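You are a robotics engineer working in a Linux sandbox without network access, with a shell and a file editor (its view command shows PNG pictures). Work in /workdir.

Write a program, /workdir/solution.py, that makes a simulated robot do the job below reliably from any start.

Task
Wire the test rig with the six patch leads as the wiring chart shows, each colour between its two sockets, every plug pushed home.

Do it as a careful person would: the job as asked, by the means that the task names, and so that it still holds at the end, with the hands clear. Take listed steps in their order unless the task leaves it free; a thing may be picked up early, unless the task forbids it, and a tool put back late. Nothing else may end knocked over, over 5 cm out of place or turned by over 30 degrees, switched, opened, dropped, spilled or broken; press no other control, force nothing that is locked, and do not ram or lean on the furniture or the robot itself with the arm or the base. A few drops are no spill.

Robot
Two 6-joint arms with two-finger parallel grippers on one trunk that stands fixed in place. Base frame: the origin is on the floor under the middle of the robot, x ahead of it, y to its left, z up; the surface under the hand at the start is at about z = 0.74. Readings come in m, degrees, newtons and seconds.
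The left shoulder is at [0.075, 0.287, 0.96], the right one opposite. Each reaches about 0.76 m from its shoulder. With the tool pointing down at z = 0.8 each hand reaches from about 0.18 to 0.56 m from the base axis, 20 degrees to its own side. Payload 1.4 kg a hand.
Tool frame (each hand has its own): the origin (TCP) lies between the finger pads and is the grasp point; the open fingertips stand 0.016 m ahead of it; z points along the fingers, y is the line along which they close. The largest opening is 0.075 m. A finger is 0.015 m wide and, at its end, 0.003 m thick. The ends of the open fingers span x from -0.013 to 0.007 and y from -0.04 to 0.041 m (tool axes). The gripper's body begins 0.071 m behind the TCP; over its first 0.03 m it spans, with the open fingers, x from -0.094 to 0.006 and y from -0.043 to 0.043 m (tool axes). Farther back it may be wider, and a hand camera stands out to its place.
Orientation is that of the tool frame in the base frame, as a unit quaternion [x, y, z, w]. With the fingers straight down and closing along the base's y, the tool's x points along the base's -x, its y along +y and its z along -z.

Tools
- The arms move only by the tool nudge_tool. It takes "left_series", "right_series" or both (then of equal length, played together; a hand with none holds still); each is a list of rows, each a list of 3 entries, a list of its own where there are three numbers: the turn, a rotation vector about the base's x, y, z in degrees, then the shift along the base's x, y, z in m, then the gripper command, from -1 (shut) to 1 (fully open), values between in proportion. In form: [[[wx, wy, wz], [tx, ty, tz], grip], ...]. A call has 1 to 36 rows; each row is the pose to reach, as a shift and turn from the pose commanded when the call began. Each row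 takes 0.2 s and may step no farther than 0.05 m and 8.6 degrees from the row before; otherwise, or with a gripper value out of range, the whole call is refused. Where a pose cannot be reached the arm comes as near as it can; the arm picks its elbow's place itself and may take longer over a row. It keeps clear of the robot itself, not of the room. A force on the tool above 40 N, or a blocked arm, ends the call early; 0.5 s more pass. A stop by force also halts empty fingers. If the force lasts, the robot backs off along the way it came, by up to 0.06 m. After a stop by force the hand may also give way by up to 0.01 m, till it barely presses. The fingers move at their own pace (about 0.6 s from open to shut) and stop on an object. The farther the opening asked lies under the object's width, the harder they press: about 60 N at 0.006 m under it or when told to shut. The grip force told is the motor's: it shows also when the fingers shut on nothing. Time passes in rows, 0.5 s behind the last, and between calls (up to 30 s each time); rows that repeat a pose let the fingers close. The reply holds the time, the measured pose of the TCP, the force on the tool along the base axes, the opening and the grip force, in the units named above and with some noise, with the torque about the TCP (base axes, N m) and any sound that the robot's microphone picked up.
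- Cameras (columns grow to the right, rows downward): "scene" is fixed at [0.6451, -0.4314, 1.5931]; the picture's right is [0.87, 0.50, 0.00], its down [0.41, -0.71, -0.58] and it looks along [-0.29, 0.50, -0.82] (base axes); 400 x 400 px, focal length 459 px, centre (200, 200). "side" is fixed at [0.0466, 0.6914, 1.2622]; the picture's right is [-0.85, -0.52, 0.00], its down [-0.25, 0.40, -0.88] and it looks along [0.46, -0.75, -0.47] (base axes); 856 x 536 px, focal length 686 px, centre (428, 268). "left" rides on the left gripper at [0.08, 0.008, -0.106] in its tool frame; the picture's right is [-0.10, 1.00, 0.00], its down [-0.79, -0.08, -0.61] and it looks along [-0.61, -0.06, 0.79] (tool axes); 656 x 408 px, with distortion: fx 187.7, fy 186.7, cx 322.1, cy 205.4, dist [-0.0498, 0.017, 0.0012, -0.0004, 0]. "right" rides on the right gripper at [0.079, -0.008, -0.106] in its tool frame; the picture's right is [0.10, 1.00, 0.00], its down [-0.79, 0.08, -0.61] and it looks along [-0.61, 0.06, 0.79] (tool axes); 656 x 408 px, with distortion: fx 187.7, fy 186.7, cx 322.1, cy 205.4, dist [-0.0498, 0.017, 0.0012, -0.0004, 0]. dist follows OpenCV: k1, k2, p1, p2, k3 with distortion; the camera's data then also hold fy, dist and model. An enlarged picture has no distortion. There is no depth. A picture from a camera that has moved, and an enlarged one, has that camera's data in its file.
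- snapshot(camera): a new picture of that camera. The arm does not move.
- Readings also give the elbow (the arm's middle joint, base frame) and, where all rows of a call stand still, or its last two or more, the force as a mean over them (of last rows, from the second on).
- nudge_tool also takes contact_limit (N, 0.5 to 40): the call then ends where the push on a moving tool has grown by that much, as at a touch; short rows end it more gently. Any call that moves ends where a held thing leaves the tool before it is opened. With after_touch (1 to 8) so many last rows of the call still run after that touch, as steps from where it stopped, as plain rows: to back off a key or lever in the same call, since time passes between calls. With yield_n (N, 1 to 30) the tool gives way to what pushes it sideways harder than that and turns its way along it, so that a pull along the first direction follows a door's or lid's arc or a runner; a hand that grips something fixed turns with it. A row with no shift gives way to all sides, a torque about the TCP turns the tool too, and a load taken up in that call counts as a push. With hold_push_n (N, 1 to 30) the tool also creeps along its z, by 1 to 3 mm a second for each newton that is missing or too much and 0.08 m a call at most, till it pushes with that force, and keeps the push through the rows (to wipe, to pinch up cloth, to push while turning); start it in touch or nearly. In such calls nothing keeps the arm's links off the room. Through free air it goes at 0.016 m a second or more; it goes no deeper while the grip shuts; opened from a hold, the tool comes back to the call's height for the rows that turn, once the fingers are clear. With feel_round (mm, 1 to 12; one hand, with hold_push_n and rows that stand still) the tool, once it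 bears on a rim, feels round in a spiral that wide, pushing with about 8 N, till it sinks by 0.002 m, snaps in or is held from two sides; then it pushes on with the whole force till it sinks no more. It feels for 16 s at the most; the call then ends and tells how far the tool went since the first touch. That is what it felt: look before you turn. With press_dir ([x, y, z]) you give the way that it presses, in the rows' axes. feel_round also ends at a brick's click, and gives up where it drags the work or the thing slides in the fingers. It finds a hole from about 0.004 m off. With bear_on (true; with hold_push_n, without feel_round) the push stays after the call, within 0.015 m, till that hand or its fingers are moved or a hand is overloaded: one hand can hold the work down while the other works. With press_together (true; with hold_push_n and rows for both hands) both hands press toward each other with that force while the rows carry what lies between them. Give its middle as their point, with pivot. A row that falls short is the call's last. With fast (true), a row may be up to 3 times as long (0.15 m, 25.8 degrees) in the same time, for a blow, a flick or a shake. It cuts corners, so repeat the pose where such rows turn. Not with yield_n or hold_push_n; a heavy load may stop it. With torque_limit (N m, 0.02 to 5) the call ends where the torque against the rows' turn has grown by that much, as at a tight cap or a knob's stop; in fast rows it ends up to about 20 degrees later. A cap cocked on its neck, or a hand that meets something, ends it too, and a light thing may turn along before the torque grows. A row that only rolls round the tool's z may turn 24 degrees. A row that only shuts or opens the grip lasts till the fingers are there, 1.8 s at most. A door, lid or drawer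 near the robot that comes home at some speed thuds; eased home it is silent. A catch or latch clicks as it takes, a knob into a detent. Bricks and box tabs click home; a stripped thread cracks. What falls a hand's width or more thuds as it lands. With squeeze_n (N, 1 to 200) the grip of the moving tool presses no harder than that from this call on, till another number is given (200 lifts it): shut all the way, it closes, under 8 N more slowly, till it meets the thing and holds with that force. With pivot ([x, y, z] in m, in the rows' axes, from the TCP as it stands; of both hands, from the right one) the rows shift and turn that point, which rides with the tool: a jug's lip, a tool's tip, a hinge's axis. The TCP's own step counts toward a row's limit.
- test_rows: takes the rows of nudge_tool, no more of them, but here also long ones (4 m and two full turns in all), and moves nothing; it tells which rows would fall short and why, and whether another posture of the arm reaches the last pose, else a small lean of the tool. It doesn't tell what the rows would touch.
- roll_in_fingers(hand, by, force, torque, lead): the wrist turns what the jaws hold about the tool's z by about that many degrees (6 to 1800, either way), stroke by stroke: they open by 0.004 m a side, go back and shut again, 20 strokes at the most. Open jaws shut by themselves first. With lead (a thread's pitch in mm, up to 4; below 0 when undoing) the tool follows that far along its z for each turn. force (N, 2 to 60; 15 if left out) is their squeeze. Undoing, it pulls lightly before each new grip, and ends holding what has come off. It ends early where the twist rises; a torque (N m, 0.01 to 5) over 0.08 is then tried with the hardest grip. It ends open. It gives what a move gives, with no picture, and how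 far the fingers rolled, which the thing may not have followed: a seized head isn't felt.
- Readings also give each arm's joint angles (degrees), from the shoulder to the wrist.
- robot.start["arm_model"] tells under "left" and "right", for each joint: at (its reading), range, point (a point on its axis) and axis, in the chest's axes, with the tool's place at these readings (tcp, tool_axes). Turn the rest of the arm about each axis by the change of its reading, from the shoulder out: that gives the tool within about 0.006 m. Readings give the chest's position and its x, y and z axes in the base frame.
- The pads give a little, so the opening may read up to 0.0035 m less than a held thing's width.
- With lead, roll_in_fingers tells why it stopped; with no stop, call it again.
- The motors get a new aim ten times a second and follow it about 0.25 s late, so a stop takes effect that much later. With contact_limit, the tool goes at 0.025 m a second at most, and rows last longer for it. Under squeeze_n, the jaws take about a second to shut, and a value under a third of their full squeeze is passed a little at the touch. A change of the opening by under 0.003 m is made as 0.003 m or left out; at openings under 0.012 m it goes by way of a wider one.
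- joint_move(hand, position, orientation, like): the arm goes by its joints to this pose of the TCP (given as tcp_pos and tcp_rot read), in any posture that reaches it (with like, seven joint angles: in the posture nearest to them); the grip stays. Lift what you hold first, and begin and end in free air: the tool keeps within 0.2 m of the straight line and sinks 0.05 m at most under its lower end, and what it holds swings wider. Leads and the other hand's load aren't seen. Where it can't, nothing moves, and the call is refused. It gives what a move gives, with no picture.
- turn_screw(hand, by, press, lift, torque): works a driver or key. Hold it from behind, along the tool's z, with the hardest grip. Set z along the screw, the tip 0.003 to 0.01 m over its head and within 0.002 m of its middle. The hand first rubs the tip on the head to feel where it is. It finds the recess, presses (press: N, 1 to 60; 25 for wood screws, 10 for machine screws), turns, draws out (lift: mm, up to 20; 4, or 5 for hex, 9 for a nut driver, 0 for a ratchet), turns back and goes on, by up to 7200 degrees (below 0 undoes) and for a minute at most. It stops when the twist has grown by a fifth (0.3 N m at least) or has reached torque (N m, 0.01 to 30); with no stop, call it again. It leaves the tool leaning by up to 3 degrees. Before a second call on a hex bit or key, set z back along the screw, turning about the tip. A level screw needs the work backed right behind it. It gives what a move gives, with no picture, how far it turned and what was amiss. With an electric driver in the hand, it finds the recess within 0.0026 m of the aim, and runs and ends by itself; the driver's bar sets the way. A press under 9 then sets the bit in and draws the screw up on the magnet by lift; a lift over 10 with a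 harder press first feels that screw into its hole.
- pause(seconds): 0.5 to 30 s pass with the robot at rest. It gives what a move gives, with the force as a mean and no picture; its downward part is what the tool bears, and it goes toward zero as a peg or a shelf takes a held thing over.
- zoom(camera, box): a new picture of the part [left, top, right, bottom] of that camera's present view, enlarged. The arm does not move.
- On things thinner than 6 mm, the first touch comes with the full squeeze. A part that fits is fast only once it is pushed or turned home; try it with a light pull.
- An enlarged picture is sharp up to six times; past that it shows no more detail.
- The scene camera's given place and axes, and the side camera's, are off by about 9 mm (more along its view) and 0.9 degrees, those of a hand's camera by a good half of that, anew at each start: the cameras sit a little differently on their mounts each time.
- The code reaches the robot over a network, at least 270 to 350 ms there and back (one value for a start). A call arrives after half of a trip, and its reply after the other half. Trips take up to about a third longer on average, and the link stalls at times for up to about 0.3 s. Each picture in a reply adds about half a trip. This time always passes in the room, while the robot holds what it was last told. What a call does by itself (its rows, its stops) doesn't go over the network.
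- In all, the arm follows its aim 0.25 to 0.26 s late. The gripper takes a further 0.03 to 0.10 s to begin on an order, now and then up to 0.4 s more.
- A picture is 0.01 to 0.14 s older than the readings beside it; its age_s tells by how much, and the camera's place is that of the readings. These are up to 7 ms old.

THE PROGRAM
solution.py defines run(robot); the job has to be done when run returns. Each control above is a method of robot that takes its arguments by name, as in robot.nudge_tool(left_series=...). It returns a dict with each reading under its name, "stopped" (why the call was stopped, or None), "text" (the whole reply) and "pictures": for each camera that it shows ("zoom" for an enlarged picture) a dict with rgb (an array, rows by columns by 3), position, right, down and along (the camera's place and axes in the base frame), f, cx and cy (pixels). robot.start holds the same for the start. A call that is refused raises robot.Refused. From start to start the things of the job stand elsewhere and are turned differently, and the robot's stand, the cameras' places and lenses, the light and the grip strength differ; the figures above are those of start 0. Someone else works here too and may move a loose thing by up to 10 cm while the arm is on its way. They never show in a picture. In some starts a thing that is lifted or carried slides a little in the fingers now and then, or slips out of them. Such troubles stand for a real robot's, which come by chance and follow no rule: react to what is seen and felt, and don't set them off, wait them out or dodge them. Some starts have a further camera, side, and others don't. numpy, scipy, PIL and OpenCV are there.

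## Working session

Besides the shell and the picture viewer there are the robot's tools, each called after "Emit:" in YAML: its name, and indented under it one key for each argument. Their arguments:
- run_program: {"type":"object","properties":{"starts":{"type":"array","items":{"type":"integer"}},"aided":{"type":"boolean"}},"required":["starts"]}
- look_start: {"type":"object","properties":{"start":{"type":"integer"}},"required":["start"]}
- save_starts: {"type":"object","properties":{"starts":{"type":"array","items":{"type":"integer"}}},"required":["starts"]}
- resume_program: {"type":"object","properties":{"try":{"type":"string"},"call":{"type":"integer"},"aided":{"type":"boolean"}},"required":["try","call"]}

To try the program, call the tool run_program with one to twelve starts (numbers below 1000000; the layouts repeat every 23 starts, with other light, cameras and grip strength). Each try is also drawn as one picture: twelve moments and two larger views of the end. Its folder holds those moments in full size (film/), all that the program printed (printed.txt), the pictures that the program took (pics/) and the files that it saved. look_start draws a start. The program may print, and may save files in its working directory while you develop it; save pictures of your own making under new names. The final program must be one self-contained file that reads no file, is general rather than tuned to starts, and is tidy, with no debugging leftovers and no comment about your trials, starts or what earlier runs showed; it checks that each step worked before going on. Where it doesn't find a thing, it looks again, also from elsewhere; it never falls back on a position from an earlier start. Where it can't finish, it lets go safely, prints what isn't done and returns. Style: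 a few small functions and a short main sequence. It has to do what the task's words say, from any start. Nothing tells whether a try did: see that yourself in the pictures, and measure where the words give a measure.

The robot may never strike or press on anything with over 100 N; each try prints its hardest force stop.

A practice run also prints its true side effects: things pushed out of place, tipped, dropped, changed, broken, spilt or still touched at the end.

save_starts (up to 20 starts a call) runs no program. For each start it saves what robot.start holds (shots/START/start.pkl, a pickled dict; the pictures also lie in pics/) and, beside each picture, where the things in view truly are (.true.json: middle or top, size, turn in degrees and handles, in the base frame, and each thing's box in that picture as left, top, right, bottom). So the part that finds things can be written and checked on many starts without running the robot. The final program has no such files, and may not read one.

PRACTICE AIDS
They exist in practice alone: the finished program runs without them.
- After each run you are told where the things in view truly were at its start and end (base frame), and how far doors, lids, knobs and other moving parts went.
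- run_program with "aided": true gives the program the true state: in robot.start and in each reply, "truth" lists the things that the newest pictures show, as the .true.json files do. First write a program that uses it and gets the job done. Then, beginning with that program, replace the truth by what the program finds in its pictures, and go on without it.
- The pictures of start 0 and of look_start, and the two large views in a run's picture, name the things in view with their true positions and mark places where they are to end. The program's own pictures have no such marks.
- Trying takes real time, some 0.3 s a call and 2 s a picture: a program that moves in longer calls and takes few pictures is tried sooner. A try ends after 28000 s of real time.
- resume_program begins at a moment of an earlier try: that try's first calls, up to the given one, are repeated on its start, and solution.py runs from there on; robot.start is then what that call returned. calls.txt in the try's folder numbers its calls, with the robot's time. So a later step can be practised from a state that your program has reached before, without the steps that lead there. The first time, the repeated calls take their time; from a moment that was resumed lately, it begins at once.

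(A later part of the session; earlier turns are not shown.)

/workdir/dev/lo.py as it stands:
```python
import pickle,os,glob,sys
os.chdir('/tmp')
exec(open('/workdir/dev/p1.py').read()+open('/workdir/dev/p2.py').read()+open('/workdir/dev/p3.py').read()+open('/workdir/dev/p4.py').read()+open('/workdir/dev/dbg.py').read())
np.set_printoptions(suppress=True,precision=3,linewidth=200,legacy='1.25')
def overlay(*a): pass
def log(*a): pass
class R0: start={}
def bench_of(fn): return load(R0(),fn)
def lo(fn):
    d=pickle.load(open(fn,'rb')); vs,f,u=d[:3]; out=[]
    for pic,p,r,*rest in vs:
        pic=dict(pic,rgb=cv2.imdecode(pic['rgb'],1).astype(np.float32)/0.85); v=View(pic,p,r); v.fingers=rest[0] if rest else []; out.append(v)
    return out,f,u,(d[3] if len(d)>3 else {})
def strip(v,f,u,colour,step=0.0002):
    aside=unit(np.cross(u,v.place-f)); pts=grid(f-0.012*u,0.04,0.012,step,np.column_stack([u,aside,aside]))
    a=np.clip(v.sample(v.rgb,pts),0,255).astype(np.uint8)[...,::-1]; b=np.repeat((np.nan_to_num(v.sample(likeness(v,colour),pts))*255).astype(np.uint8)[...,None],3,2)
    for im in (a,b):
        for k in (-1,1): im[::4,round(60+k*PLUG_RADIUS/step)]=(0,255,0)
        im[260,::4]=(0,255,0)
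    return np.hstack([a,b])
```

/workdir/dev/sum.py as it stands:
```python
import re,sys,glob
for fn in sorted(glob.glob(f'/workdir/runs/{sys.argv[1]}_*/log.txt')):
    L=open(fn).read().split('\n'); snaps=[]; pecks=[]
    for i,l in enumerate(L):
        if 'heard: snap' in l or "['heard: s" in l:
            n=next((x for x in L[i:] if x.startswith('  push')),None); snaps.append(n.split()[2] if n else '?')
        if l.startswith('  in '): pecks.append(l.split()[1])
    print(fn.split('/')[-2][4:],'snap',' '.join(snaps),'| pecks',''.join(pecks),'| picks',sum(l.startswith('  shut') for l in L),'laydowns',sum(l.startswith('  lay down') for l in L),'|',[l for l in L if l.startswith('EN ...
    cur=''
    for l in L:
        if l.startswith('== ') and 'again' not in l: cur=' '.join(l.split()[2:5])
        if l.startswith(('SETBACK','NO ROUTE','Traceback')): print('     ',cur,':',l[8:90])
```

Emit:
run_program:
  starts: [6908,6912,6918,6914,6915,6909,6906,6917,6922,6920,6904,6910]

```text
start 6908: the program ran to its end; ended at 1434 s after 747 calls; force stops 1, the hardest at 40 N; side effects: none; picture: runs/042_start6908/film.png
truly, at the start (base frame, m): red patch lead middle [0.507, -0.205, 0.747]; red plug middle [0.602, -0.261, 0.746], turned 74.0 degrees; red plug middle [0.611, -0.228, 0.746], turned 74.0 degrees; orange patch lead middle [0.488, 0.321, 0.742]; orange plug middle [0.597, 0.302, 0.746], turned 89.0 degrees; orange plug middle [0.598, 0.336, 0.746], turned 89.0 degrees; black patch lead middle [0.42, 0.007, 0.742]; black plug middle [0.397, 0.117, 0.746], turned -152.0 degrees; black plug middle [0.367, 0.101, 0.746], turned -152.0 degrees; yellow patch lead middle [0.345, 0.023, 0.742]; yellow plug middle [0.304, -0.074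, 0.746], turned -26.0 degrees; yellow plug middle [0.334, -0.088, 0.746], turned -26.0 degrees; white patch lead middle [0.451, 0.265, 0.742]; white plug middle [0.555, 0.228, 0.746], turned 79.0 degrees; white plug middle [0.561, 0.261, 0.746], turned 79.0 degrees; blue patch lead middle [0.426, -0.212, 0.742]
truly, at the end (base frame, m): red patch lead middle [0.577, 0.166, 0.797]; red plug middle [0.562, 0.168, 0.783], turned 144.0 degrees; red plug middle [0.498, 0.168, 0.783], turned -77.0 degrees; orange patch lead middle [0.534, 0.09, 0.871]; orange plug middle [0.498, 0.068, 0.783], turned 84.0 degrees; orange plug middle [0.498, 0.132, 0.783], turned 58.0 degrees; black patch lead middle [0.524, 0.055, 0.817]; black plug middle [0.562, 0.132, 0.783], turned 137.0 degrees; black plug middle [0.498, 0.029, 0.783], turned -97.0 degrees; yellow patch lead middle [0.497, 0.045, 0.8]; yellow plug middle [0.498, -0.01, 0.783], turned 81.0 degrees; yellow plug middle [0.562, 0.046, 0.783], turned -130.0 degrees; white patch lead middle [0.512, -0.057, 0.8]; white plug middle [0.562, -0.04, 0.783], turned -163.0 degrees; white plug middle [0.498, -0.088, 0.783], turned 132.0 degrees; blue patch lead middle [0.569, -0.043, 0.804]
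yellow lead: the black lead lies in the way
blue lead: the red lead lies in the way
All twelve plugs are home.

start 6912: the program ran to its end; ended at 1268 s after 634 calls; force stops 0; side effects: none; picture: runs/042_start6912/film.png
truly, at the start (base frame, m): red patch lead middle [0.371, -0.367, 0.742]; red plug middle [0.48, -0.35, 0.746], turned 108.0 degrees; red plug middle [0.47, -0.318, 0.746], turned 108.0 degrees; orange patch lead middle [0.448, 0.224, 0.742]; orange plug middle [0.538, 0.159, 0.746], turned 63.0 degrees; orange plug middle [0.553, 0.189, 0.746], turned 63.0 degrees; black patch lead middle [0.268, -0.043, 0.742]; black plug middle [0.298, 0.058, 0.746], turned 162.0 degrees; black plug middle [0.266, 0.069, 0.746], turned 162.0 degrees; yellow patch lead middle [0.217, -0.02, 0.742]; yellow plug middle [0.213, -0.131, 0.746], turned 7.0 degrees; yellow plug middle [0.246, -0.127, 0.746], turned 7.0 degrees; white patch lead middle [0.338, 0.115, 0.742]; white plug middle [0.443, 0.15, 0.746], turned 117.0 degrees; white plug middle [0.428, 0.18, 0.746], turned 117.0 degrees; blue patch lead middle [0.307, -0.236, 0.742]
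truly, at the end (base frame, m): red patch lead middle [0.435, 0.049, 0.819]; red plug middle [0.462, 0.068, 0.783], turned 170.0 degrees; red plug middle [0.398, 0.068, 0.783], turned 163.0 degrees; orange patch lead middle [0.453, -0.018, 0.848]; orange plug middle [0.398, -0.032, 0.783], turned 84.0 degrees; orange plug middle [0.398, 0.032, 0.783], turned 28.0 degrees; black patch lead middle [0.475, -0.016, 0.841]; black plug middle [0.462, 0.032, 0.783], turned 88.0 degrees; black plug middle [0.398, -0.071, 0.783], turned -67.0 degrees; yellow patch lead middle [0.475, -0.088, 0.799]; yellow plug middle [0.398, -0.11, 0.783], turned -47.0 degrees; yellow plug middle [0.462, -0.054, 0.783], turned 98.0 degrees; white patch lead middle [0.419, -0.136, 0.803]; white plug middle [0.398, -0.188, 0.783], turned 122.0 degrees; white plug middle [0.462, -0.14, 0.783], turned -1.0 degrees; blue patch lead middle [0.436, -0.128, 0.824]
All twelve plugs are home.

start 6918: the program ran to its end; ended at 1583 s after 814 calls; force stops 0; side effects: none; picture: runs/042_start6918/film.png
truly, at the start (base frame, m): red patch lead middle [0.293, -0.298, 0.742]; red plug middle [0.402, -0.317, 0.746], turned 89.0 degrees; red plug middle [0.403, -0.283, 0.746], turned 89.0 degrees; orange patch lead middle [0.497, 0.293, 0.742]; orange plug middle [0.601, 0.255, 0.746], turned 79.0 degrees; orange plug middle [0.608, 0.288, 0.746], turned 79.0 degrees; black patch lead middle [0.372, -0.07, 0.742]; black plug middle [0.36, 0.041, 0.746], turned -160.0 degrees; black plug middle [0.328, 0.03, 0.746], turned -160.0 degrees; yellow patch lead middle [0.27, -0.033, 0.742]; yellow plug middle [0.245, -0.141, 0.746], turned -4.0 degrees; yellow plug middle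 [0.279, -0.144, 0.746], turned -4.0 degrees; white patch lead middle [0.322, 0.194, 0.742]; white plug middle [0.433, 0.186, 0.746], turned 95.0 degrees; white plug middle [0.43, 0.22, 0.746], turned 95.0 degrees; blue patch lead middle [0.37, -0.205, 0.742]
truly, at the end (base frame, m): red patch lead middle [0.52, 0.099, 0.799]; red plug middle [0.448, 0.118, 0.783], turned -88.0 degrees; red plug middle [0.512, 0.118, 0.783], turned -22.0 degrees; orange patch lead middle [0.477, 0.03, 0.875]; orange plug middle [0.448, 0.018, 0.783], turned 83.0 degrees; orange plug middle [0.448, 0.082, 0.783], turned 37.0 degrees; black patch lead middle [0.467, 0.019, 0.806]; black plug middle [0.512, 0.082, 0.783], turned 135.0 degrees; black plug middle [0.448, -0.021, 0.783], turned -98.0 degrees; yellow patch lead middle [0.524, -0.035, 0.791]; yellow plug middle [0.512, -0.004, 0.783], turned -83.0 degrees; yellow plug middle [0.448, -0.06, 0.783], turned -38.0 degrees; white patch lead middle [0.473, -0.086, 0.809]; white plug middle [0.448, -0.138, 0.783], turned 140.0 degrees; white plug middle [0.512, -0.09, 0.783], turned 43.0 degrees; blue patch lead middle [0.478, -0.14, 0.807]
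red lead: no loose plug lies within reach
red lead: no loose plug lies within reach
All twelve plugs are home.

start 6914: the program ran to its end; ended at 1347 s after 653 calls; force stops 2, the hardest at 40 N; side effects: none; picture: runs/042_start6914/film.png
truly, at the start (base frame, m): red patch lead middle [0.312, -0.241, 0.744]; red plug middle [0.402, -0.301, 0.746], turned 68.0 degrees; red plug middle [0.42, -0.272, 0.746], turned 65.0 degrees; orange patch lead middle [0.41, 0.269, 0.742]; orange plug middle [0.516, 0.238, 0.746], turned 82.0 degrees; orange plug middle [0.521, 0.271, 0.746], turned 82.0 degrees; black patch lead middle [0.31, 0.026, 0.766]; black plug middle [0.308, 0.121, 0.746], turned -160.0 degrees; black plug middle [0.275, 0.109, 0.746], turned -160.0 degrees; yellow patch lead middle [0.308, -0.046, 0.742]; yellow plug middle [0.291, -0.156, 0.746], turned 0.0 degrees; yellow plug middle [0.325, -0.156, 0.746], turned 0.0 degrees; white patch lead middle [0.444, 0.175, 0.742]; white plug middle [0.554, 0.16, 0.746], turned 91.0 degrees; white plug middle [0.553, 0.194, 0.746], turned 91.0 degrees; blue patch lead middle [0.296, -0.197, 0.745]
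truly, at the end (base frame, m): red patch lead middle [0.457, 0.165, 0.822]; red plug middle [0.462, 0.118, 0.783], turned 128.0 degrees; red plug middle [0.398, 0.118, 0.783], turned -78.0 degrees; orange patch lead middle [0.458, 0.042, 0.824]; orange plug middle [0.398, 0.018, 0.783], turned 83.0 degrees; orange plug middle [0.398, 0.082, 0.783], turned -7.0 degrees; black patch lead middle [0.476, 0.015, 0.82]; black plug middle [0.398, -0.021, 0.783], turned -57.0 degrees; black plug middle [0.462, 0.082, 0.783], turned 115.0 degrees; yellow patch lead middle [0.481, -0.045, 0.806]; yellow plug middle [0.462, -0.004, 0.783], turned -81.0 degrees; yellow plug middle [0.398, -0.06, 0.783], turned -31.0 degrees; white patch lead middle [0.436, -0.167, 0.813]; white plug middle [0.398, -0.138, 0.783], turned -46.0 degrees; white plug middle [0.462, -0.09, 0.783], turned -95.0 degrees; blue patch lead middle [0.434, -0.078, 0.813]
All twelve plugs are home.

start 6915: the program ran to its end; ended at 1341 s after 650 calls; force stops 0; side effects: none; picture: runs/042_start6915/film.png
truly, at the start (base frame, m): red patch lead middle [0.412, -0.252, 0.742]; red plug middle [0.522, -0.244, 0.746], turned 103.0 degrees; red plug middle [0.514, -0.211, 0.746], turned 103.0 degrees; orange patch lead middle [0.388, 0.3, 0.742]; orange plug middle [0.497, 0.282, 0.746], turned 89.0 degrees; orange plug middle [0.498, 0.316, 0.746], turned 89.0 degrees; black patch lead middle [0.258, -0.027, 0.742]; black plug middle [0.309, 0.067, 0.746], turned 151.0 degrees; black plug middle [0.279, 0.083, 0.746], turned 151.0 degrees; yellow patch lead middle [0.206, 0.009, 0.742]; yellow plug middle [0.185, -0.1, 0.746], turned -2.0 degrees; yellow plug middle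 [0.219, -0.101, 0.746], turned -2.0 degrees; white patch lead middle [0.302, 0.256, 0.742]; white plug middle [0.412, 0.241, 0.746], turned 91.0 degrees; white plug middle [0.411, 0.27, 0.746], turned 89.0 degrees; blue patch lead middle [0.255, -0.182, 0.742]
truly, at the end (base frame, m): red patch lead middle [0.456, 0.217, 0.821]; red plug middle [0.462, 0.168, 0.783], turned 131.0 degrees; red plug middle [0.398, 0.168, 0.783], turned -77.0 degrees; orange patch lead middle [0.401, 0.146, 0.8]; orange plug middle [0.398, 0.068, 0.783], turned 84.0 degrees; orange plug middle [0.398, 0.132, 0.783], turned 7.0 degrees; black patch lead middle [0.473, 0.058, 0.81]; black plug middle [0.398, 0.029, 0.783], turned -106.0 degrees; black plug middle [0.462, 0.132, 0.783], turned -43.0 degrees; yellow patch lead middle [0.477, 0.035, 0.8]; yellow plug middle [0.462, 0.046, 0.783], turned -71.0 degrees; yellow plug middle [0.398, -0.01, 0.783], turned -42.0 degrees; white patch lead middle [0.452, -0.107, 0.82]; white plug middle [0.398, -0.088, 0.783], turned 66.0 degrees; white plug middle [0.462, -0.04, 0.783], turned -62.0 degrees; blue patch lead middle [0.439, -0.03, 0.809]
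yellow lead: the black lead lies in the way
All twelve plugs are home.

start 6909: the program ran to its end; ended at 1368 s after 681 calls; force stops 0; side effects: none; picture: runs/042_start6909/film.png
truly, at the start (base frame, m): red patch lead middle [0.451, -0.276, 0.742]; red plug middle [0.559, -0.25, 0.746], turned 113.0 degrees; red plug middle [0.546, -0.219, 0.746], turned 113.0 degrees; orange patch lead middle [0.427, 0.277, 0.742]; orange plug middle [0.536, 0.294, 0.746], turned 108.0 degrees; orange plug middle [0.526, 0.327, 0.746], turned 108.0 degrees; black patch lead middle [0.372, 0.07, 0.742]; black plug middle [0.351, 0.18, 0.746], turned -153.0 degrees; black plug middle [0.32, 0.165, 0.746], turned -153.0 degrees; yellow patch lead middle [0.336, 0.016, 0.742]; yellow plug middle [0.304, -0.082, 0.746], turned -25.0 degrees; yellow plug middle [0.335, -0.096, 0.746], turned -25.0 degrees; white patch lead middle [0.327, 0.262, 0.744]; white plug middle [0.437, 0.244, 0.746], turned 90.0 degrees; white plug middle [0.437, 0.277, 0.746], turned 89.0 degrees; blue patch lead middle [0.309, -0.181, 0.742]
truly, at the end (base frame, m): red patch lead middle [0.498, 0.129, 0.816]; red plug middle [0.512, 0.168, 0.783], turned 103.0 degrees; red plug middle [0.448, 0.168, 0.783], turned -78.0 degrees; orange patch lead middle [0.424, 0.116, 0.806]; orange plug middle [0.448, 0.132, 0.783], turned -132.0 degrees; orange plug middle [0.448, 0.068, 0.783], turned 84.0 degrees; black patch lead middle [0.471, 0.061, 0.808]; black plug middle [0.512, 0.132, 0.783], turned 113.0 degrees; black plug middle [0.448, 0.029, 0.783], turned -97.0 degrees; yellow patch lead middle [0.503, 0.023, 0.805]; yellow plug middle [0.448, -0.01, 0.783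], turned 74.0 degrees; yellow plug middle [0.512, 0.046, 0.783], turned 37.0 degrees; white patch lead middle [0.522, -0.08, 0.793]; white plug middle [0.512, -0.04, 0.783], turned -46.0 degrees; white plug middle [0.448, -0.088, 0.783], turned -81.0 degrees; blue patch lead middle [0.477, -0.099, 0.812]
All twelve plugs are home.

start 6906: the program ran to its end; ended at 1980 s after 949 calls; force stops 0; side effects: none; picture: runs/042_start6906/film.png
truly, at the start (base frame, m): red patch lead middle [0.376, -0.204, 0.743]; red plug middle [0.473, -0.255, 0.746], turned 67.0 degrees; red plug middle [0.482, -0.232, 0.746], turned 71.0 degrees; orange patch lead middle [0.441, 0.321, 0.742]; orange plug middle [0.551, 0.309, 0.746], turned 93.0 degrees; orange plug middle [0.55, 0.343, 0.746], turned 93.0 degrees; black patch lead middle [0.419, -0.068, 0.742]; black plug middle [0.419, 0.043, 0.746], turned -171.0 degrees; black plug middle [0.385, 0.037, 0.746], turned -171.0 degrees; yellow patch lead middle [0.367, 0.046, 0.742]; yellow plug middle [0.311, -0.045, 0.746], turned -33.0 degrees; yellow plug middle [0.339, -0.063, 0.746], turned -33.0 degrees; white patch lead middle [0.401, 0.206, 0.742]; white plug middle [0.509, 0.232, 0.746], turned 112.0 degrees; white plug middle [0.496, 0.263, 0.746], turned 112.0 degrees; blue patch lead middle [0.444, -0.172, 0.742]
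truly, at the end (base frame, m): red patch lead middle [0.573, 0.158, 0.798]; red plug middle [0.498, 0.168, 0.783], turned 37.0 degrees; red plug middle [0.562, 0.168, 0.783], turned 99.0 degrees; orange patch lead middle [0.531, 0.127, 0.812]; orange plug middle [0.498, 0.068, 0.783], turned 89.0 degrees; orange plug middle [0.498, 0.132, 0.783], turned 25.0 degrees; black patch lead middle [0.577, 0.071, 0.812]; black plug middle [0.498, 0.029, 0.783], turned -91.0 degrees; black plug middle [0.562, 0.132, 0.783], turned -41.0 degrees; yellow patch lead middle [0.571, 0.008, 0.795]; yellow plug middle [0.498, -0.01, 0.783], turned -100.0 degrees; yellow plug middle [0.562, 0.046, 0.783], turned -47.0 degrees; white patch lead middle [0.542, -0.032, 0.812]; white plug middle [0.562, -0.04, 0.783], turned -45.0 degrees; white plug middle [0.498, -0.088, 0.783], turned 66.0 degrees; blue patch lead middle [0.573, -0.035, 0.819]
white lead: the pin did not find the socket
All twelve plugs are home.

start 6917: the program ran to its end; ended at 2005 s after 1019 calls; force stops 1, the hardest at 40 N; side effects: none; picture: runs/042_start6917/film.png
truly, at the start (base frame, m): red patch lead middle [0.425, -0.299, 0.742]; red plug middle [0.535, -0.298, 0.746], turned 100.0 degrees; red plug middle [0.53, -0.264, 0.746], turned 100.0 degrees; orange patch lead middle [0.325, 0.216, 0.742]; orange plug middle [0.435, 0.226, 0.746], turned 104.0 degrees; orange plug middle [0.427, 0.259, 0.746], turned 104.0 degrees; black patch lead middle [0.416, -0.099, 0.742]; black plug middle [0.398, 0.011, 0.746], turned -160.0 degrees; black plug middle [0.366, -0.001, 0.746], turned -160.0 degrees; yellow patch lead middle [0.338, -0.034, 0.742]; yellow plug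 middle [0.307, -0.138, 0.746], turned -14.0 degrees; yellow plug middle [0.34, -0.147, 0.746], turned -14.0 degrees; white patch lead middle [0.424, 0.239, 0.747]; white plug middle [0.52, 0.187, 0.746], turned 70.0 degrees; white plug middle [0.531, 0.219, 0.746], turned 70.0 degrees; blue patch lead middle [0.352, -0.239, 0.742]
truly, at the end (base frame, m): red patch lead middle [0.573, 0.118, 0.795]; red plug middle [0.562, 0.118, 0.783], turned 95.0 degrees; red plug middle [0.498, 0.118, 0.783], turned -77.0 degrees; orange patch lead middle [0.548, 0.039, 0.855]; orange plug middle [0.498, 0.018, 0.783], turned 83.0 degrees; orange plug middle [0.498, 0.082, 0.783], turned 47.0 degrees; black patch lead middle [0.514, 0.019, 0.806]; black plug middle [0.562, 0.082, 0.783], turned 124.0 degrees; black plug middle [0.498, -0.021, 0.783], turned -98.0 degrees; yellow patch lead middle [0.539, 0.004, 0.797]; yellow plug middle [0.562, -0.004, 0.783], turned 23.0 degrees; yellow plug middle [0.498, -0.06, 0.783], turned -45.0 degrees; white patch lead middle [0.575, -0.132, 0.802]; white plug middle [0.498, -0.138, 0.783], turned -47.0 degrees; white plug middle [0.562, -0.09, 0.783], turned 87.0 degrees; blue patch lead middle [0.518, -0.095, 0.829]
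yellow lead: the black lead lies in the way
yellow lead: the plug does not snap home
white lead: the fingers missed the plug
All twelve plugs are home.

start 6922: the program ran to its end; ended at 1224 s after 638 calls; force stops 2, the hardest at 40 N; side effects: none; picture: runs/042_start6922/film.png
truly, at the start (base frame, m): red patch lead middle [0.237, -0.174, 0.742]; red plug middle [0.338, -0.219, 0.746], turned 75.0 degrees; red plug middle [0.347, -0.186, 0.746], turned 75.0 degrees; orange patch lead middle [0.251, 0.224, 0.743]; orange plug middle [0.356, 0.188, 0.746], turned 79.0 degrees; orange plug middle [0.361, 0.224, 0.746], turned 81.0 degrees; black patch lead middle [0.342, -0.113, 0.743]; black plug middle [0.348, -0.019, 0.746], turned 163.0 degrees; black plug middle [0.316, -0.009, 0.746], turned 163.0 degrees; yellow patch lead middle [0.309, -0.038, 0.742]; yellow plug middle [0.246, -0.129, 0.746], turned -26.0 degrees; yellow plug middle [0.277, -0.144, 0.746], turned -26.0 degrees; white patch lead middle [0.385, 0.209, 0.742]; white plug middle [0.478, 0.15, 0.746], turned 67.0 degrees; white plug middle [0.492, 0.181, 0.746], turned 67.0 degrees; blue patch lead middle [0.358, -0.316, 0.742]
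truly, at the end (base frame, m): red patch lead middle [0.465, 0.048, 0.803]; red plug middle [0.512, 0.068, 0.783], turned -122.0 degrees; red plug middle [0.448, 0.068, 0.783], turned 105.0 degrees; orange patch lead middle [0.49, 0.027, 0.813]; orange plug middle [0.448, -0.032, 0.783], turned 84.0 degrees; orange plug middle [0.448, 0.032, 0.783], turned 38.0 degrees; black patch lead middle [0.513, -0.014, 0.799]; black plug middle [0.512, 0.032, 0.783], turned -36.0 degrees; black plug middle [0.448, -0.071, 0.783], turned 123.0 degrees; yellow patch lead middle [0.523, -0.083, 0.792]; yellow plug middle [0.512, -0.054, 0.783], turned -51.0 degrees; yellow plug middle [0.448, -0.11, 0.783], turned -46.0 degrees; white patch lead middle [0.523, -0.186, 0.793]; white plug middle [0.512, -0.14, 0.783], turned -46.0 degrees; white plug middle [0.448, -0.188, 0.783], turned -52.0 degrees; blue patch lead middle [0.505, -0.136, 0.81]
All twelve plugs are home.

start 6920: the program ran to its end; ended at 1429 s after 735 calls; force stops 0; side effects: none; picture: runs/042_start6920/film.png
truly, at the start (base frame, m): red patch lead middle [0.489, -0.335, 0.742]; red plug middle [0.597, -0.354, 0.746], turned 89.0 degrees; red plug middle [0.598, -0.32, 0.746], turned 89.0 degrees; orange patch lead middle [0.429, 0.226, 0.742]; orange plug middle [0.536, 0.195, 0.746], turned 83.0 degrees; orange plug middle [0.54, 0.229, 0.746], turned 83.0 degrees; black patch lead middle [0.413, -0.147, 0.742]; black plug middle [0.403, -0.037, 0.746], turned -166.0 degrees; black plug middle [0.37, -0.046, 0.746], turned -166.0 degrees; yellow patch lead middle [0.329, -0.003, 0.743]; yellow plug middle [0.305, -0.11, 0.746], turned -3.0 degrees; yellow plug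 middle [0.339, -0.114, 0.746], turned -3.0 degrees; white patch lead middle [0.354, 0.077, 0.743]; white plug middle [0.452, 0.127, 0.746], turned 128.0 degrees; white plug middle [0.433, 0.155, 0.746], turned 124.0 degrees; blue patch lead middle [0.354, -0.232, 0.742]
truly, at the end (base frame, m): red patch lead middle [0.54, 0.019, 0.822]; red plug middle [0.562, 0.068, 0.783], turned -179.0 degrees; red plug middle [0.498, 0.068, 0.783], turned -78.0 degrees; orange patch lead middle [0.531, 0.023, 0.827]; orange plug middle [0.498, -0.032, 0.783], turned 83.0 degrees; orange plug middle [0.498, 0.032, 0.783], turned 37.0 degrees; black patch lead middle [0.575, -0.033, 0.811]; black plug middle [0.498, -0.071, 0.783], turned -107.0 degrees; black plug middle [0.562, 0.032, 0.783], turned -53.0 degrees; yellow patch lead middle [0.514, -0.077, 0.797]; yellow plug middle [0.562, -0.054, 0.783], turned -122.0 degrees; yellow plug middle [0.498, -0.11, 0.783], turned -56.0 degrees; white patch lead middle [0.509, -0.153, 0.801]; white plug middle [0.562, -0.14, 0.783], turned 168.0 degrees; white plug middle [0.498, -0.188, 0.783], turned 122.0 degrees; blue patch lead middle [0.564, -0.134, 0.845]
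yellow lead: the black lead lies in the way
yellow lead: the black lead lies in the way
blue lead: no loose plug lies within reach
All twelve plugs are home.

start 6904: the program ran to its end; ended at 2005 s after 1000 calls; force stops 0; side effects: none; picture: runs/042_start6904/film.png
truly, at the start (base frame, m): red patch lead middle [0.434, -0.288, 0.742]; red plug middle [0.538, -0.251, 0.746], turned 119.0 degrees; red plug middle [0.522, -0.221, 0.746], turned 119.0 degrees; orange patch lead middle [0.346, 0.328, 0.742]; orange plug middle [0.452, 0.295, 0.746], turned 81.0 degrees; orange plug middle [0.457, 0.329, 0.746], turned 81.0 degrees; black patch lead middle [0.42, -0.034, 0.742]; black plug middle [0.412, 0.076, 0.746], turned -165.0 degrees; black plug middle [0.379, 0.068, 0.746], turned -165.0 degrees; yellow patch lead middle [0.288, 0.141, 0.744]; yellow plug middle [0.29, 0.03, 0.746], turned 10.0 degrees; yellow plug middle [0.323, 0.036, 0.746], turned 10.0 degrees; white patch lead middle [0.289, 0.17, 0.743]; white plug middle [0.394, 0.135, 0.746], turned 81.0 degrees; white plug middle [0.4, 0.169, 0.746], turned 81.0 degrees; blue patch lead middle [0.317, -0.192, 0.742]
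truly, at the end (base frame, m): red patch lead middle [0.567, 0.188, 0.792]; red plug middle [0.498, 0.168, 0.783], turned -32.0 degrees; red plug middle [0.562, 0.168, 0.783], turned -35.0 degrees; orange patch lead middle [0.502, 0.13, 0.801]; orange plug middle [0.498, 0.132, 0.783], turned -132.0 degrees; orange plug middle [0.498, 0.068, 0.783], turned 84.0 degrees; black patch lead middle [0.518, 0.064, 0.804]; black plug middle [0.498, 0.029, 0.783], turned -89.0 degrees; black plug middle [0.562, 0.132, 0.783], turned 65.0 degrees; yellow patch lead middle [0.555, -0.006, 0.802]; yellow plug middle [0.562, 0.046, 0.783], turned -133.0 degrees; yellow plug middle [0.498, -0.01, 0.783], turned 85.0 degrees; white patch lead middle [0.545, -0.043, 0.808]; white plug middle [0.498, -0.088, 0.783], turned -56.0 degrees; white plug middle [0.562, -0.04, 0.783], turned 90.0 degrees; blue patch lead middle [0.568, -0.026, 0.828]
yellow lead: the black lead lies in the way
black lead: no loose plug lies within reach
black lead: no loose plug lies within reach
black lead: the fingers missed the plug
white lead: the helping hand missed the plug
All twelve plugs are home.

start 6910: the program ran to its end; ended at 1756 s after 876 calls; force stops 1, the hardest at 83 N; side effects: none; picture: runs/042_start6910/film.png
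truly, at the start (base frame, m): red patch lead middle [0.434, -0.213, 0.742]; red plug middle [0.54, -0.242, 0.746], turned 83.0 degrees; red plug middle [0.544, -0.209, 0.746], turned 84.0 degrees; orange patch lead middle [0.335, 0.343, 0.742]; orange plug middle [0.434, 0.294, 0.746], turned 73.0 degrees; orange plug middle [0.444, 0.327, 0.746], turned 73.0 degrees; black patch lead middle [0.344, -0.08, 0.744]; black plug middle [0.37, 0.027, 0.746], turned 175.0 degrees; black plug middle [0.336, 0.03, 0.746], turned 175.0 degrees; yellow patch lead middle [0.327, 0.018, 0.742]; yellow plug middle [0.258, -0.068, 0.746], turned -30.0 degrees; yellow plug middle [0.288, -0.085, 0.746], turned -30.0 degrees; white patch lead middle [0.239, 0.19, 0.742]; white plug middle [0.349, 0.18, 0.746], turned 94.0 degrees; white plug middle [0.347, 0.214, 0.746], turned 94.0 degrees; blue patch lead middle [0.361, -0.162, 0.743]
truly, at the end (base frame, m): red patch lead middle [0.51, 0.122, 0.811]; red plug middle [0.448, 0.168, 0.783], turned -75.0 degrees; red plug middle [0.512, 0.168, 0.783], turned 35.0 degrees; orange patch lead middle [0.412, 0.102, 0.801]; orange plug middle [0.448, 0.068, 0.783], turned 84.0 degrees; orange plug middle [0.448, 0.132, 0.783], turned -44.0 degrees; black patch lead middle [0.527, 0.062, 0.828]; black plug middle [0.448, 0.029, 0.783], turned -97.0 degrees; black plug middle [0.512, 0.132, 0.783], turned 12.0 degrees; yellow patch lead middle [0.522, 0.006, 0.799]; yellow plug middle [0.512, 0.046, 0.783], turned 126.0 degrees; yellow plug middle [0.448, -0.01, 0.783], turned -108.0 degrees; white patch lead middle [0.434, -0.056, 0.8]; white plug middle [0.448, -0.088, 0.783], turned 133.0 degrees; white plug middle [0.512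, -0.04, 0.783], turned -174.0 degrees; blue patch lead middle [0.523, -0.04, 0.81]
yellow lead: the hand does not get to the plug
black lead: the fingers missed the plug
white lead: the hand does not get to the plug
red lead: the plug does not snap home
All twelve plugs are home.
```

```bash
cd /workdir; for p in 1 2 3 4; do cp dev/p$p.py dev_old/p${p}_i.py; done; python3 dev/sum.py 042; grep -h INSPECT runs/042_*/log.txt | python3 -c "
import sys,re,numpy as np
v=np.array([[float(x) for x in re.findall(r'-?\d\.\d+',l)] for l in sys.stdin]); print(v.shape,v.max(axis=0)[:12],v.max(axis=0)[12:])"; grep -n -B7 -A6 'at 83 N' runs/042_start6910/log.txt | cut -c1-330
```

```text
start6904 snap 22 22 22 22 22 30 22 22 27 27 33 22 22 22 22 22 22 | pecks the2the0the021100300000101 | picks 15 laydowns 2 | ['END None'] stops 2 reach 0
      yellow monitor video : 273.9 the black lead lies in the way
      black supply - : 597.7 no loose plug lies within reach
      black supply - : 716.0 no loose plug lies within reach
      black supply - : 811.5 the fingers missed the plug
      white left right : 947.0 the helping hand missed the plug
start6906 snap 27 22 22 22 22 33 30 33 22 22 22 22 22 22 | pecks 00000000040000 | picks 14 laydowns 2 | ['END None'] stops 34 reach 0
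      white speaker left : 769.0 the pin did not find the socket
start6908 snap 22 22 22 22 22 22 22 22 30 22 22 22 22 22 | pecks 0the000000thethe0000000 | picks 14 laydowns 2 | ['END None'] stops 1 reach 0
      yellow monitor video : 241.6 the black lead lies in the way
      blue right right : 801.6 the red lead lies in the way
start6909 snap 22 22 22 22 22 22 22 22 22 22 22 22 22 | pecks 1000thethe000000000 | picks 14 laydowns 2 | ['END None'] stops 0 reach 0
start6910 snap 11 11 22 22 22 22 22 22 22 22 22 22 | pecks 1000000000030000 | picks 15 laydowns 2 | ['END None'] stops 1 reach 1
      yellow monitor video : 247.1 the hand does not get to the plug
      black 0 V : 356.2 the fingers missed the plug
      white left right : 548.0 the hand does not get to the plug
      red supply + : 1652.4 the plug does not snap home
start6912 snap 22 22 22 22 22 27 22 22 22 22 22 22 | pecks the0the00000200001 | picks 13 laydowns 1 | ['END None'] stops 0 reach 0
start6914 snap 22 22 22 22 22 22 22 22 22 22 22 22 | pecks the010000000000 | picks 14 laydowns 2 | ['END None'] stops 2 reach 0
start6915 snap 22 22 22 11 22 22 22 22 22 22 22 30 | pecks the000000000000 | picks 13 laydowns 1 | ['END None'] stops 0 reach 0
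      yellow video right : 157.5 the black lead lies in the way
start6917 snap 22 22 27 30 22 22 22 22 22 22 22 22 22 22 22 | pecks 0the0005000000001000 | picks 16 laydowns 3 | ['END None'] stops 40 reach 0
      yellow monitor video : 235.8 the black lead lies in the way
      yellow monitor video : 944.3 the plug does not snap home
      white speaker left : 1360.5 the fingers missed the plug
start6918 snap 22 22 30 22 22 22 27 22 27 22 22 22 22 22 22 | pecks 0000020000000000 | picks 13 laydowns 1 | ['END None'] stops 0 reach 0
      red supply + : 1283.0 no loose plug lies within reach
      red supply + : 1349.6 no loose plug lies within reach
start6920 snap 22 22 22 22 22 22 22 22 22 22 22 22 22 22 22 | pecks 0the0the0000000000000 | picks 13 laydowns 1 | ['END None'] stops 0 reach 0
      yellow monitor video : 227.7 the black lead lies in the way
      yellow monitor video : 298.4 the black lead lies in the way
      blue speaker right : 886.7 no loose plug lies within reach
start6922 snap 22 22 22 11 22 22 22 22 22 22 22 22 | pecks the000000000001 | picks 13 laydowns 1 | ['END None'] stops 2 reach 0
(12, 24) [0.31 0.39 0.26 0.52 0.42 0.36 0.35 0.19 0.16 0.26 0.24 0.47] [0.5  0.41 0.3  0.61 0.4  0.39 0.35 0.18 0.15 0.22 0.25 0.45]
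313-  push 1343.3 30 [-0.0, -2.0] [3.9832, 0.6136, 7.679] [2.8, -0.5, 34.5] 0.0105
314-  push 1346.1 30 [1.0, 1.0] [4.4646, 0.8969, 7.2282] [-3.2, 2.0, 32.8] 0.0105
315-  push 1348.9 30 [-1.0, -1.0] [3.713, -1.7574, 7.5739] [2.7, -1.9, 34.1] 0.0105
316-  push 1351.3 30 [-1.0, 1.0] [3.9792, -1.6527, 7.0903] [-4.1, 0.1, 33.1] 0.0105
317-  push 1353.5 30 [1.0, -1.0] [4.057, 1.0327, 7.5518] [2.9, 0.4, 33.6] 0.0105
318-  push 1355.8 33 [4.0, 0.0] [4.4311, 0.5521, 7.5473] [-1.9, 3.3, 34.9] 0.0105
319-  push 1358.0 33 [-4.0, 0.0] [2.8968, -2.0235, 8.1704] [2.4, -1.7, 37.6] 0.0105
320:NOTE 1360.5 stopped in row 9 (left hand): the force on the tool passed its limit at 83 N (the readings are from after the stop); the commanded pose is now the measured one ['stopped in row 9 (left hand): the force on the tool passed its limit at 83 N (the readings are from after the stop); the commanded pose is now the measu
321-  push 1362.6 33 [0.0, 4.0] [-20.4993, -0.3557, -18.2945] [0.6, -0.8, 0.7] 0.0105
322-  push 1367.5 33 [-0.0, -4.0] [-24.7585, -1.0386, -14.9115] [11.3, -1.3, 22.6] 0.0105
323-  push 1371.7 33 [3.0, 3.0] [-17.3971, -1.0862, -19.642] [1.5, 2.2, 24.1] 0.0105
324-  push 1375.7 33 [-3.0, -3.0] [-25.0172, -3.9666, -14.8102] [8.9, -4.3, 22.8] 0.0105
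325-  push 1379.2 33 [-3.0, 3.0] [-17.9408, -3.7891, -20.7801] [1.5, -2.0, 23.5] 0.0105
326-  push 1382.0 33 [3.0, -3.0] [-22.6651, -1.4123, -15.6325] [10.2, 1.1, 23.5] 0.0105
```

```bash
cd /workdir; L=runs/042_start6910/log.txt; n=$(grep -n '== .*supply +' $L | head -1 | cut -d: -f1); sed -n "$n,312p" $L | grep -v option | cut -c1-150; echo ...; sed -n '327,400p' $L | grep -v 'option\|^  push' | cut -c1-130 | head -32; cat dev/t42.py | head -30
```

```text
== 1240.4 red supply + left 0.0359 20 170 [0.527, 0.1674, 0.7749]
  located [0.3297, 0.0825, 0.7463] [-0.958, -0.2159, -0.1886] up 0.0015 0.9061 0.5
  shut 1259.6 left 89.1314 [0.0009] [-0.2619, 1.2409, -0.789] 0.0106
  meeting 0.5114 [0.463, 0.1676, 0.8209] [0.28, 0.16, 0.9] [0.2745, -0.2304, -0.9336] -1
  held [-2.7567, 0.2167, 2.9167] slant 89.1 92.1 0.5709 0.5
  vise 1278.6 [0.0011] [-0.0003, -0.0, 0.0091] 0.0103
  regrip 1288.8 [0.0067] [6.0717, 0.0, -0.6824] 0.0105
  held [3.1013, -0.3597, 6.6636] slant 20.0 20.7 0.6333 1.0
  ring [-0.5956, 0.0341, 0.0] 0.8723
  own ring 0.8755999803543091
  down 0 [0.0, 0.0, 0.0] [-1.4583, 1.623, 0.0] -2.8373
  push 1310.7 11 [0.0, 0.0] [-2.0484, 0.9681, 2.0581] [5.0, -1.1, 12.6] 0.0105
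  down 1 [0.0, 0.0, 0.0] [0.3588, -1.6885, 0.0] -2.6894
  push 1317.2 11 [0.0, 0.0] [-1.7504, -0.669, 2.1814] [2.8, -1.6, 11.7] 0.0105
  down 2 [0.0, 0.0, 0.0] [2.457, 0.3237, 0.0] -4.0627
  push 1323.7 11 [0.0, 0.0] [-2.0187, -0.7303, 2.0323] [4.2, -0.8, 11.6] 0.0105
  down 3 [0.0, 0.0, 0.0] [1.0681, -0.4802, 0.0] -4.023
  push 1330.1 11 [0.0, 0.0] [-1.6918, -0.4462, 1.8368] [2.3, -1.0, 11.9] 0.0105
  in 3 [-3.4174, -0.6258, -4.1632]
  push 1332.6 22 [0.0, 0.0] [2.0472, -0.6316, 10.7606] [0.5, -0.6, 25.4] 0.0105
  push 1334.4 27 [0.0, 0.0] [4.1701, -0.5814, 7.155] [0.0, -1.3, 30.6] 0.0105
  push 1336.2 30 [2.0, 0.0] [4.4432, 0.652, 7.3067] [-2.5, 2.3, 33.5] 0.0105
  push 1338.0 30 [-2.0, 0.0] [4.0936, -2.0563, 7.5165] [3.1, -1.0, 34.2] 0.0105
  push 1340.4 30 [0.0, 2.0] [4.521, -0.2793, 6.9861] [-2.9, 0.6, 32.4] 0.0105
...
== again 1388.9 supply +
  draw out [-0.0042, -0.1208, 0.1502]
  held [0.7138, -0.8826, 1.5108] slant 20.7 20.9 0.172 0.5
  ring [0.0, 0.0, 0.0] 0.72
  own ring 0.6407999992370605
  rake 1409.8 [26.0, 28.0, 28.0, 28.0, 28.0, 28.0, 10.0, 14.0, 28.0] [-0.5295, 2.3941, -1.1134] [-3.9, 1.6, -0.8]
  held [0.6627, -0.8679, 1.4117] slant 20.9 21.0 0.1612 0.5
  ring [0.0, 0.0, 0.0] 0.72
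  own ring 0.6067000031471252
  down 0 [0.0, 0.0, 0.0] [-0.1823, -1.2018, 0.0] -3.3113
  in 0 [19.3387, -2.5285, -27.6041]
== again 1476.2 supply +
  draw out [-0.1101, -0.0593, 0.1444]
  held [0.6312, -0.8685, 1.3204] slant 21.0 21.1 0.1619 0.5
  ring [0.0, 0.0, 0.0] 0.72
  own ring 0.6791999936103821
  rake 1496.9 [26.0, 28.0, 28.0, 28.0, 28.0, 28.0, 10.0, 14.0, 28.0] [-0.7592, 1.3437, -0.6251] [-6.7, 2.2, 0.5]
  held [0.6303, -0.8567, 1.3273] slant 21.1 21.2 0.1695 0.5
  ring [0.0, 0.0, 0.0] 0.72
  own ring 0.6294000148773193
  down 0 [0.0, 0.0, 0.0] [-0.2078, -0.4225, 0.0] -2.4221
  in 0 [19.1424, -2.0159, -27.09]
== again 1563.5 supply +
  draw out [-0.0046, -0.1203, 0.1443]
  held [0.6672, -0.939, 1.3547] slant 21.2 21.4 0.1845 0.5
  ring [-0.4156, 1.5172, 0.0] 0.7607
  own ring 0.7620000243186951
  rake 1585.8 [26.0, 28.0, 28.0, 28.0, 28.0, 28.0, 12.0, 14.0, 28.0] [-1.5331, 0.1714, -1.3307] [-7.8, 1.5, 0.0]
  held [0.6438, -0.8965, 1.2938] slant 21.4 21.5 0.1538 0.5
  ring [0.0, 0.0, 0.0] 0.72
exec(open('/workdir/dev/lo.py').read())
# t42 RUN_start colour[,colour] : pre-insertion looks and rim views in time order
run='/workdir/runs/'+sys.argv[1]; ims=[]
for fn in sorted(glob.glob(run+'/[or]*.pkl'),key=lambda f:f[-7:-4]):
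    vs,f,u,ex=lo(fn)
    if ex['colour'] not in sys.argv[2].split(','): continue
    rim=os.path.basename(fn)[0]=='r'
    if rim or (np.linalg.norm(f)<0.1 and np.linalg.norm(vs[-1].place-vs[0].place)<0.02):
        im=cv2.resize((255*np.clip(vs[-1].rgb[:,122:534]/255,0,1)**0.8).astype(np.uint8)[...,::-1],(300,300),interpolation=cv2.INTER_AREA)
        t=[(t['centre'][2]) for t in (ex.get('truth') or []) if t['name']==ex['colour']+' plug']
        cv2.putText(im,os.path.basename(fn)[:4]+(' %d %.2f %.1f %s'%(sits_flush(vs[0],f),*TRUTH['rim'],t) if rim else ''),(2,12),0,0.45,(0,255,0),1); ims.append(im)
if len(sys.argv)>3: ims=ims[slice(*map(int,sys.argv[3].split(':')))]
print(len(ims)); ims+=[0*ims[0]]*(-len(ims)%5)
cv2.imwrite('/workdir/v/a.png',np.vstack([np.hstack(ims[k:k+5]) for k in range(0,len(ims),5)]))
```

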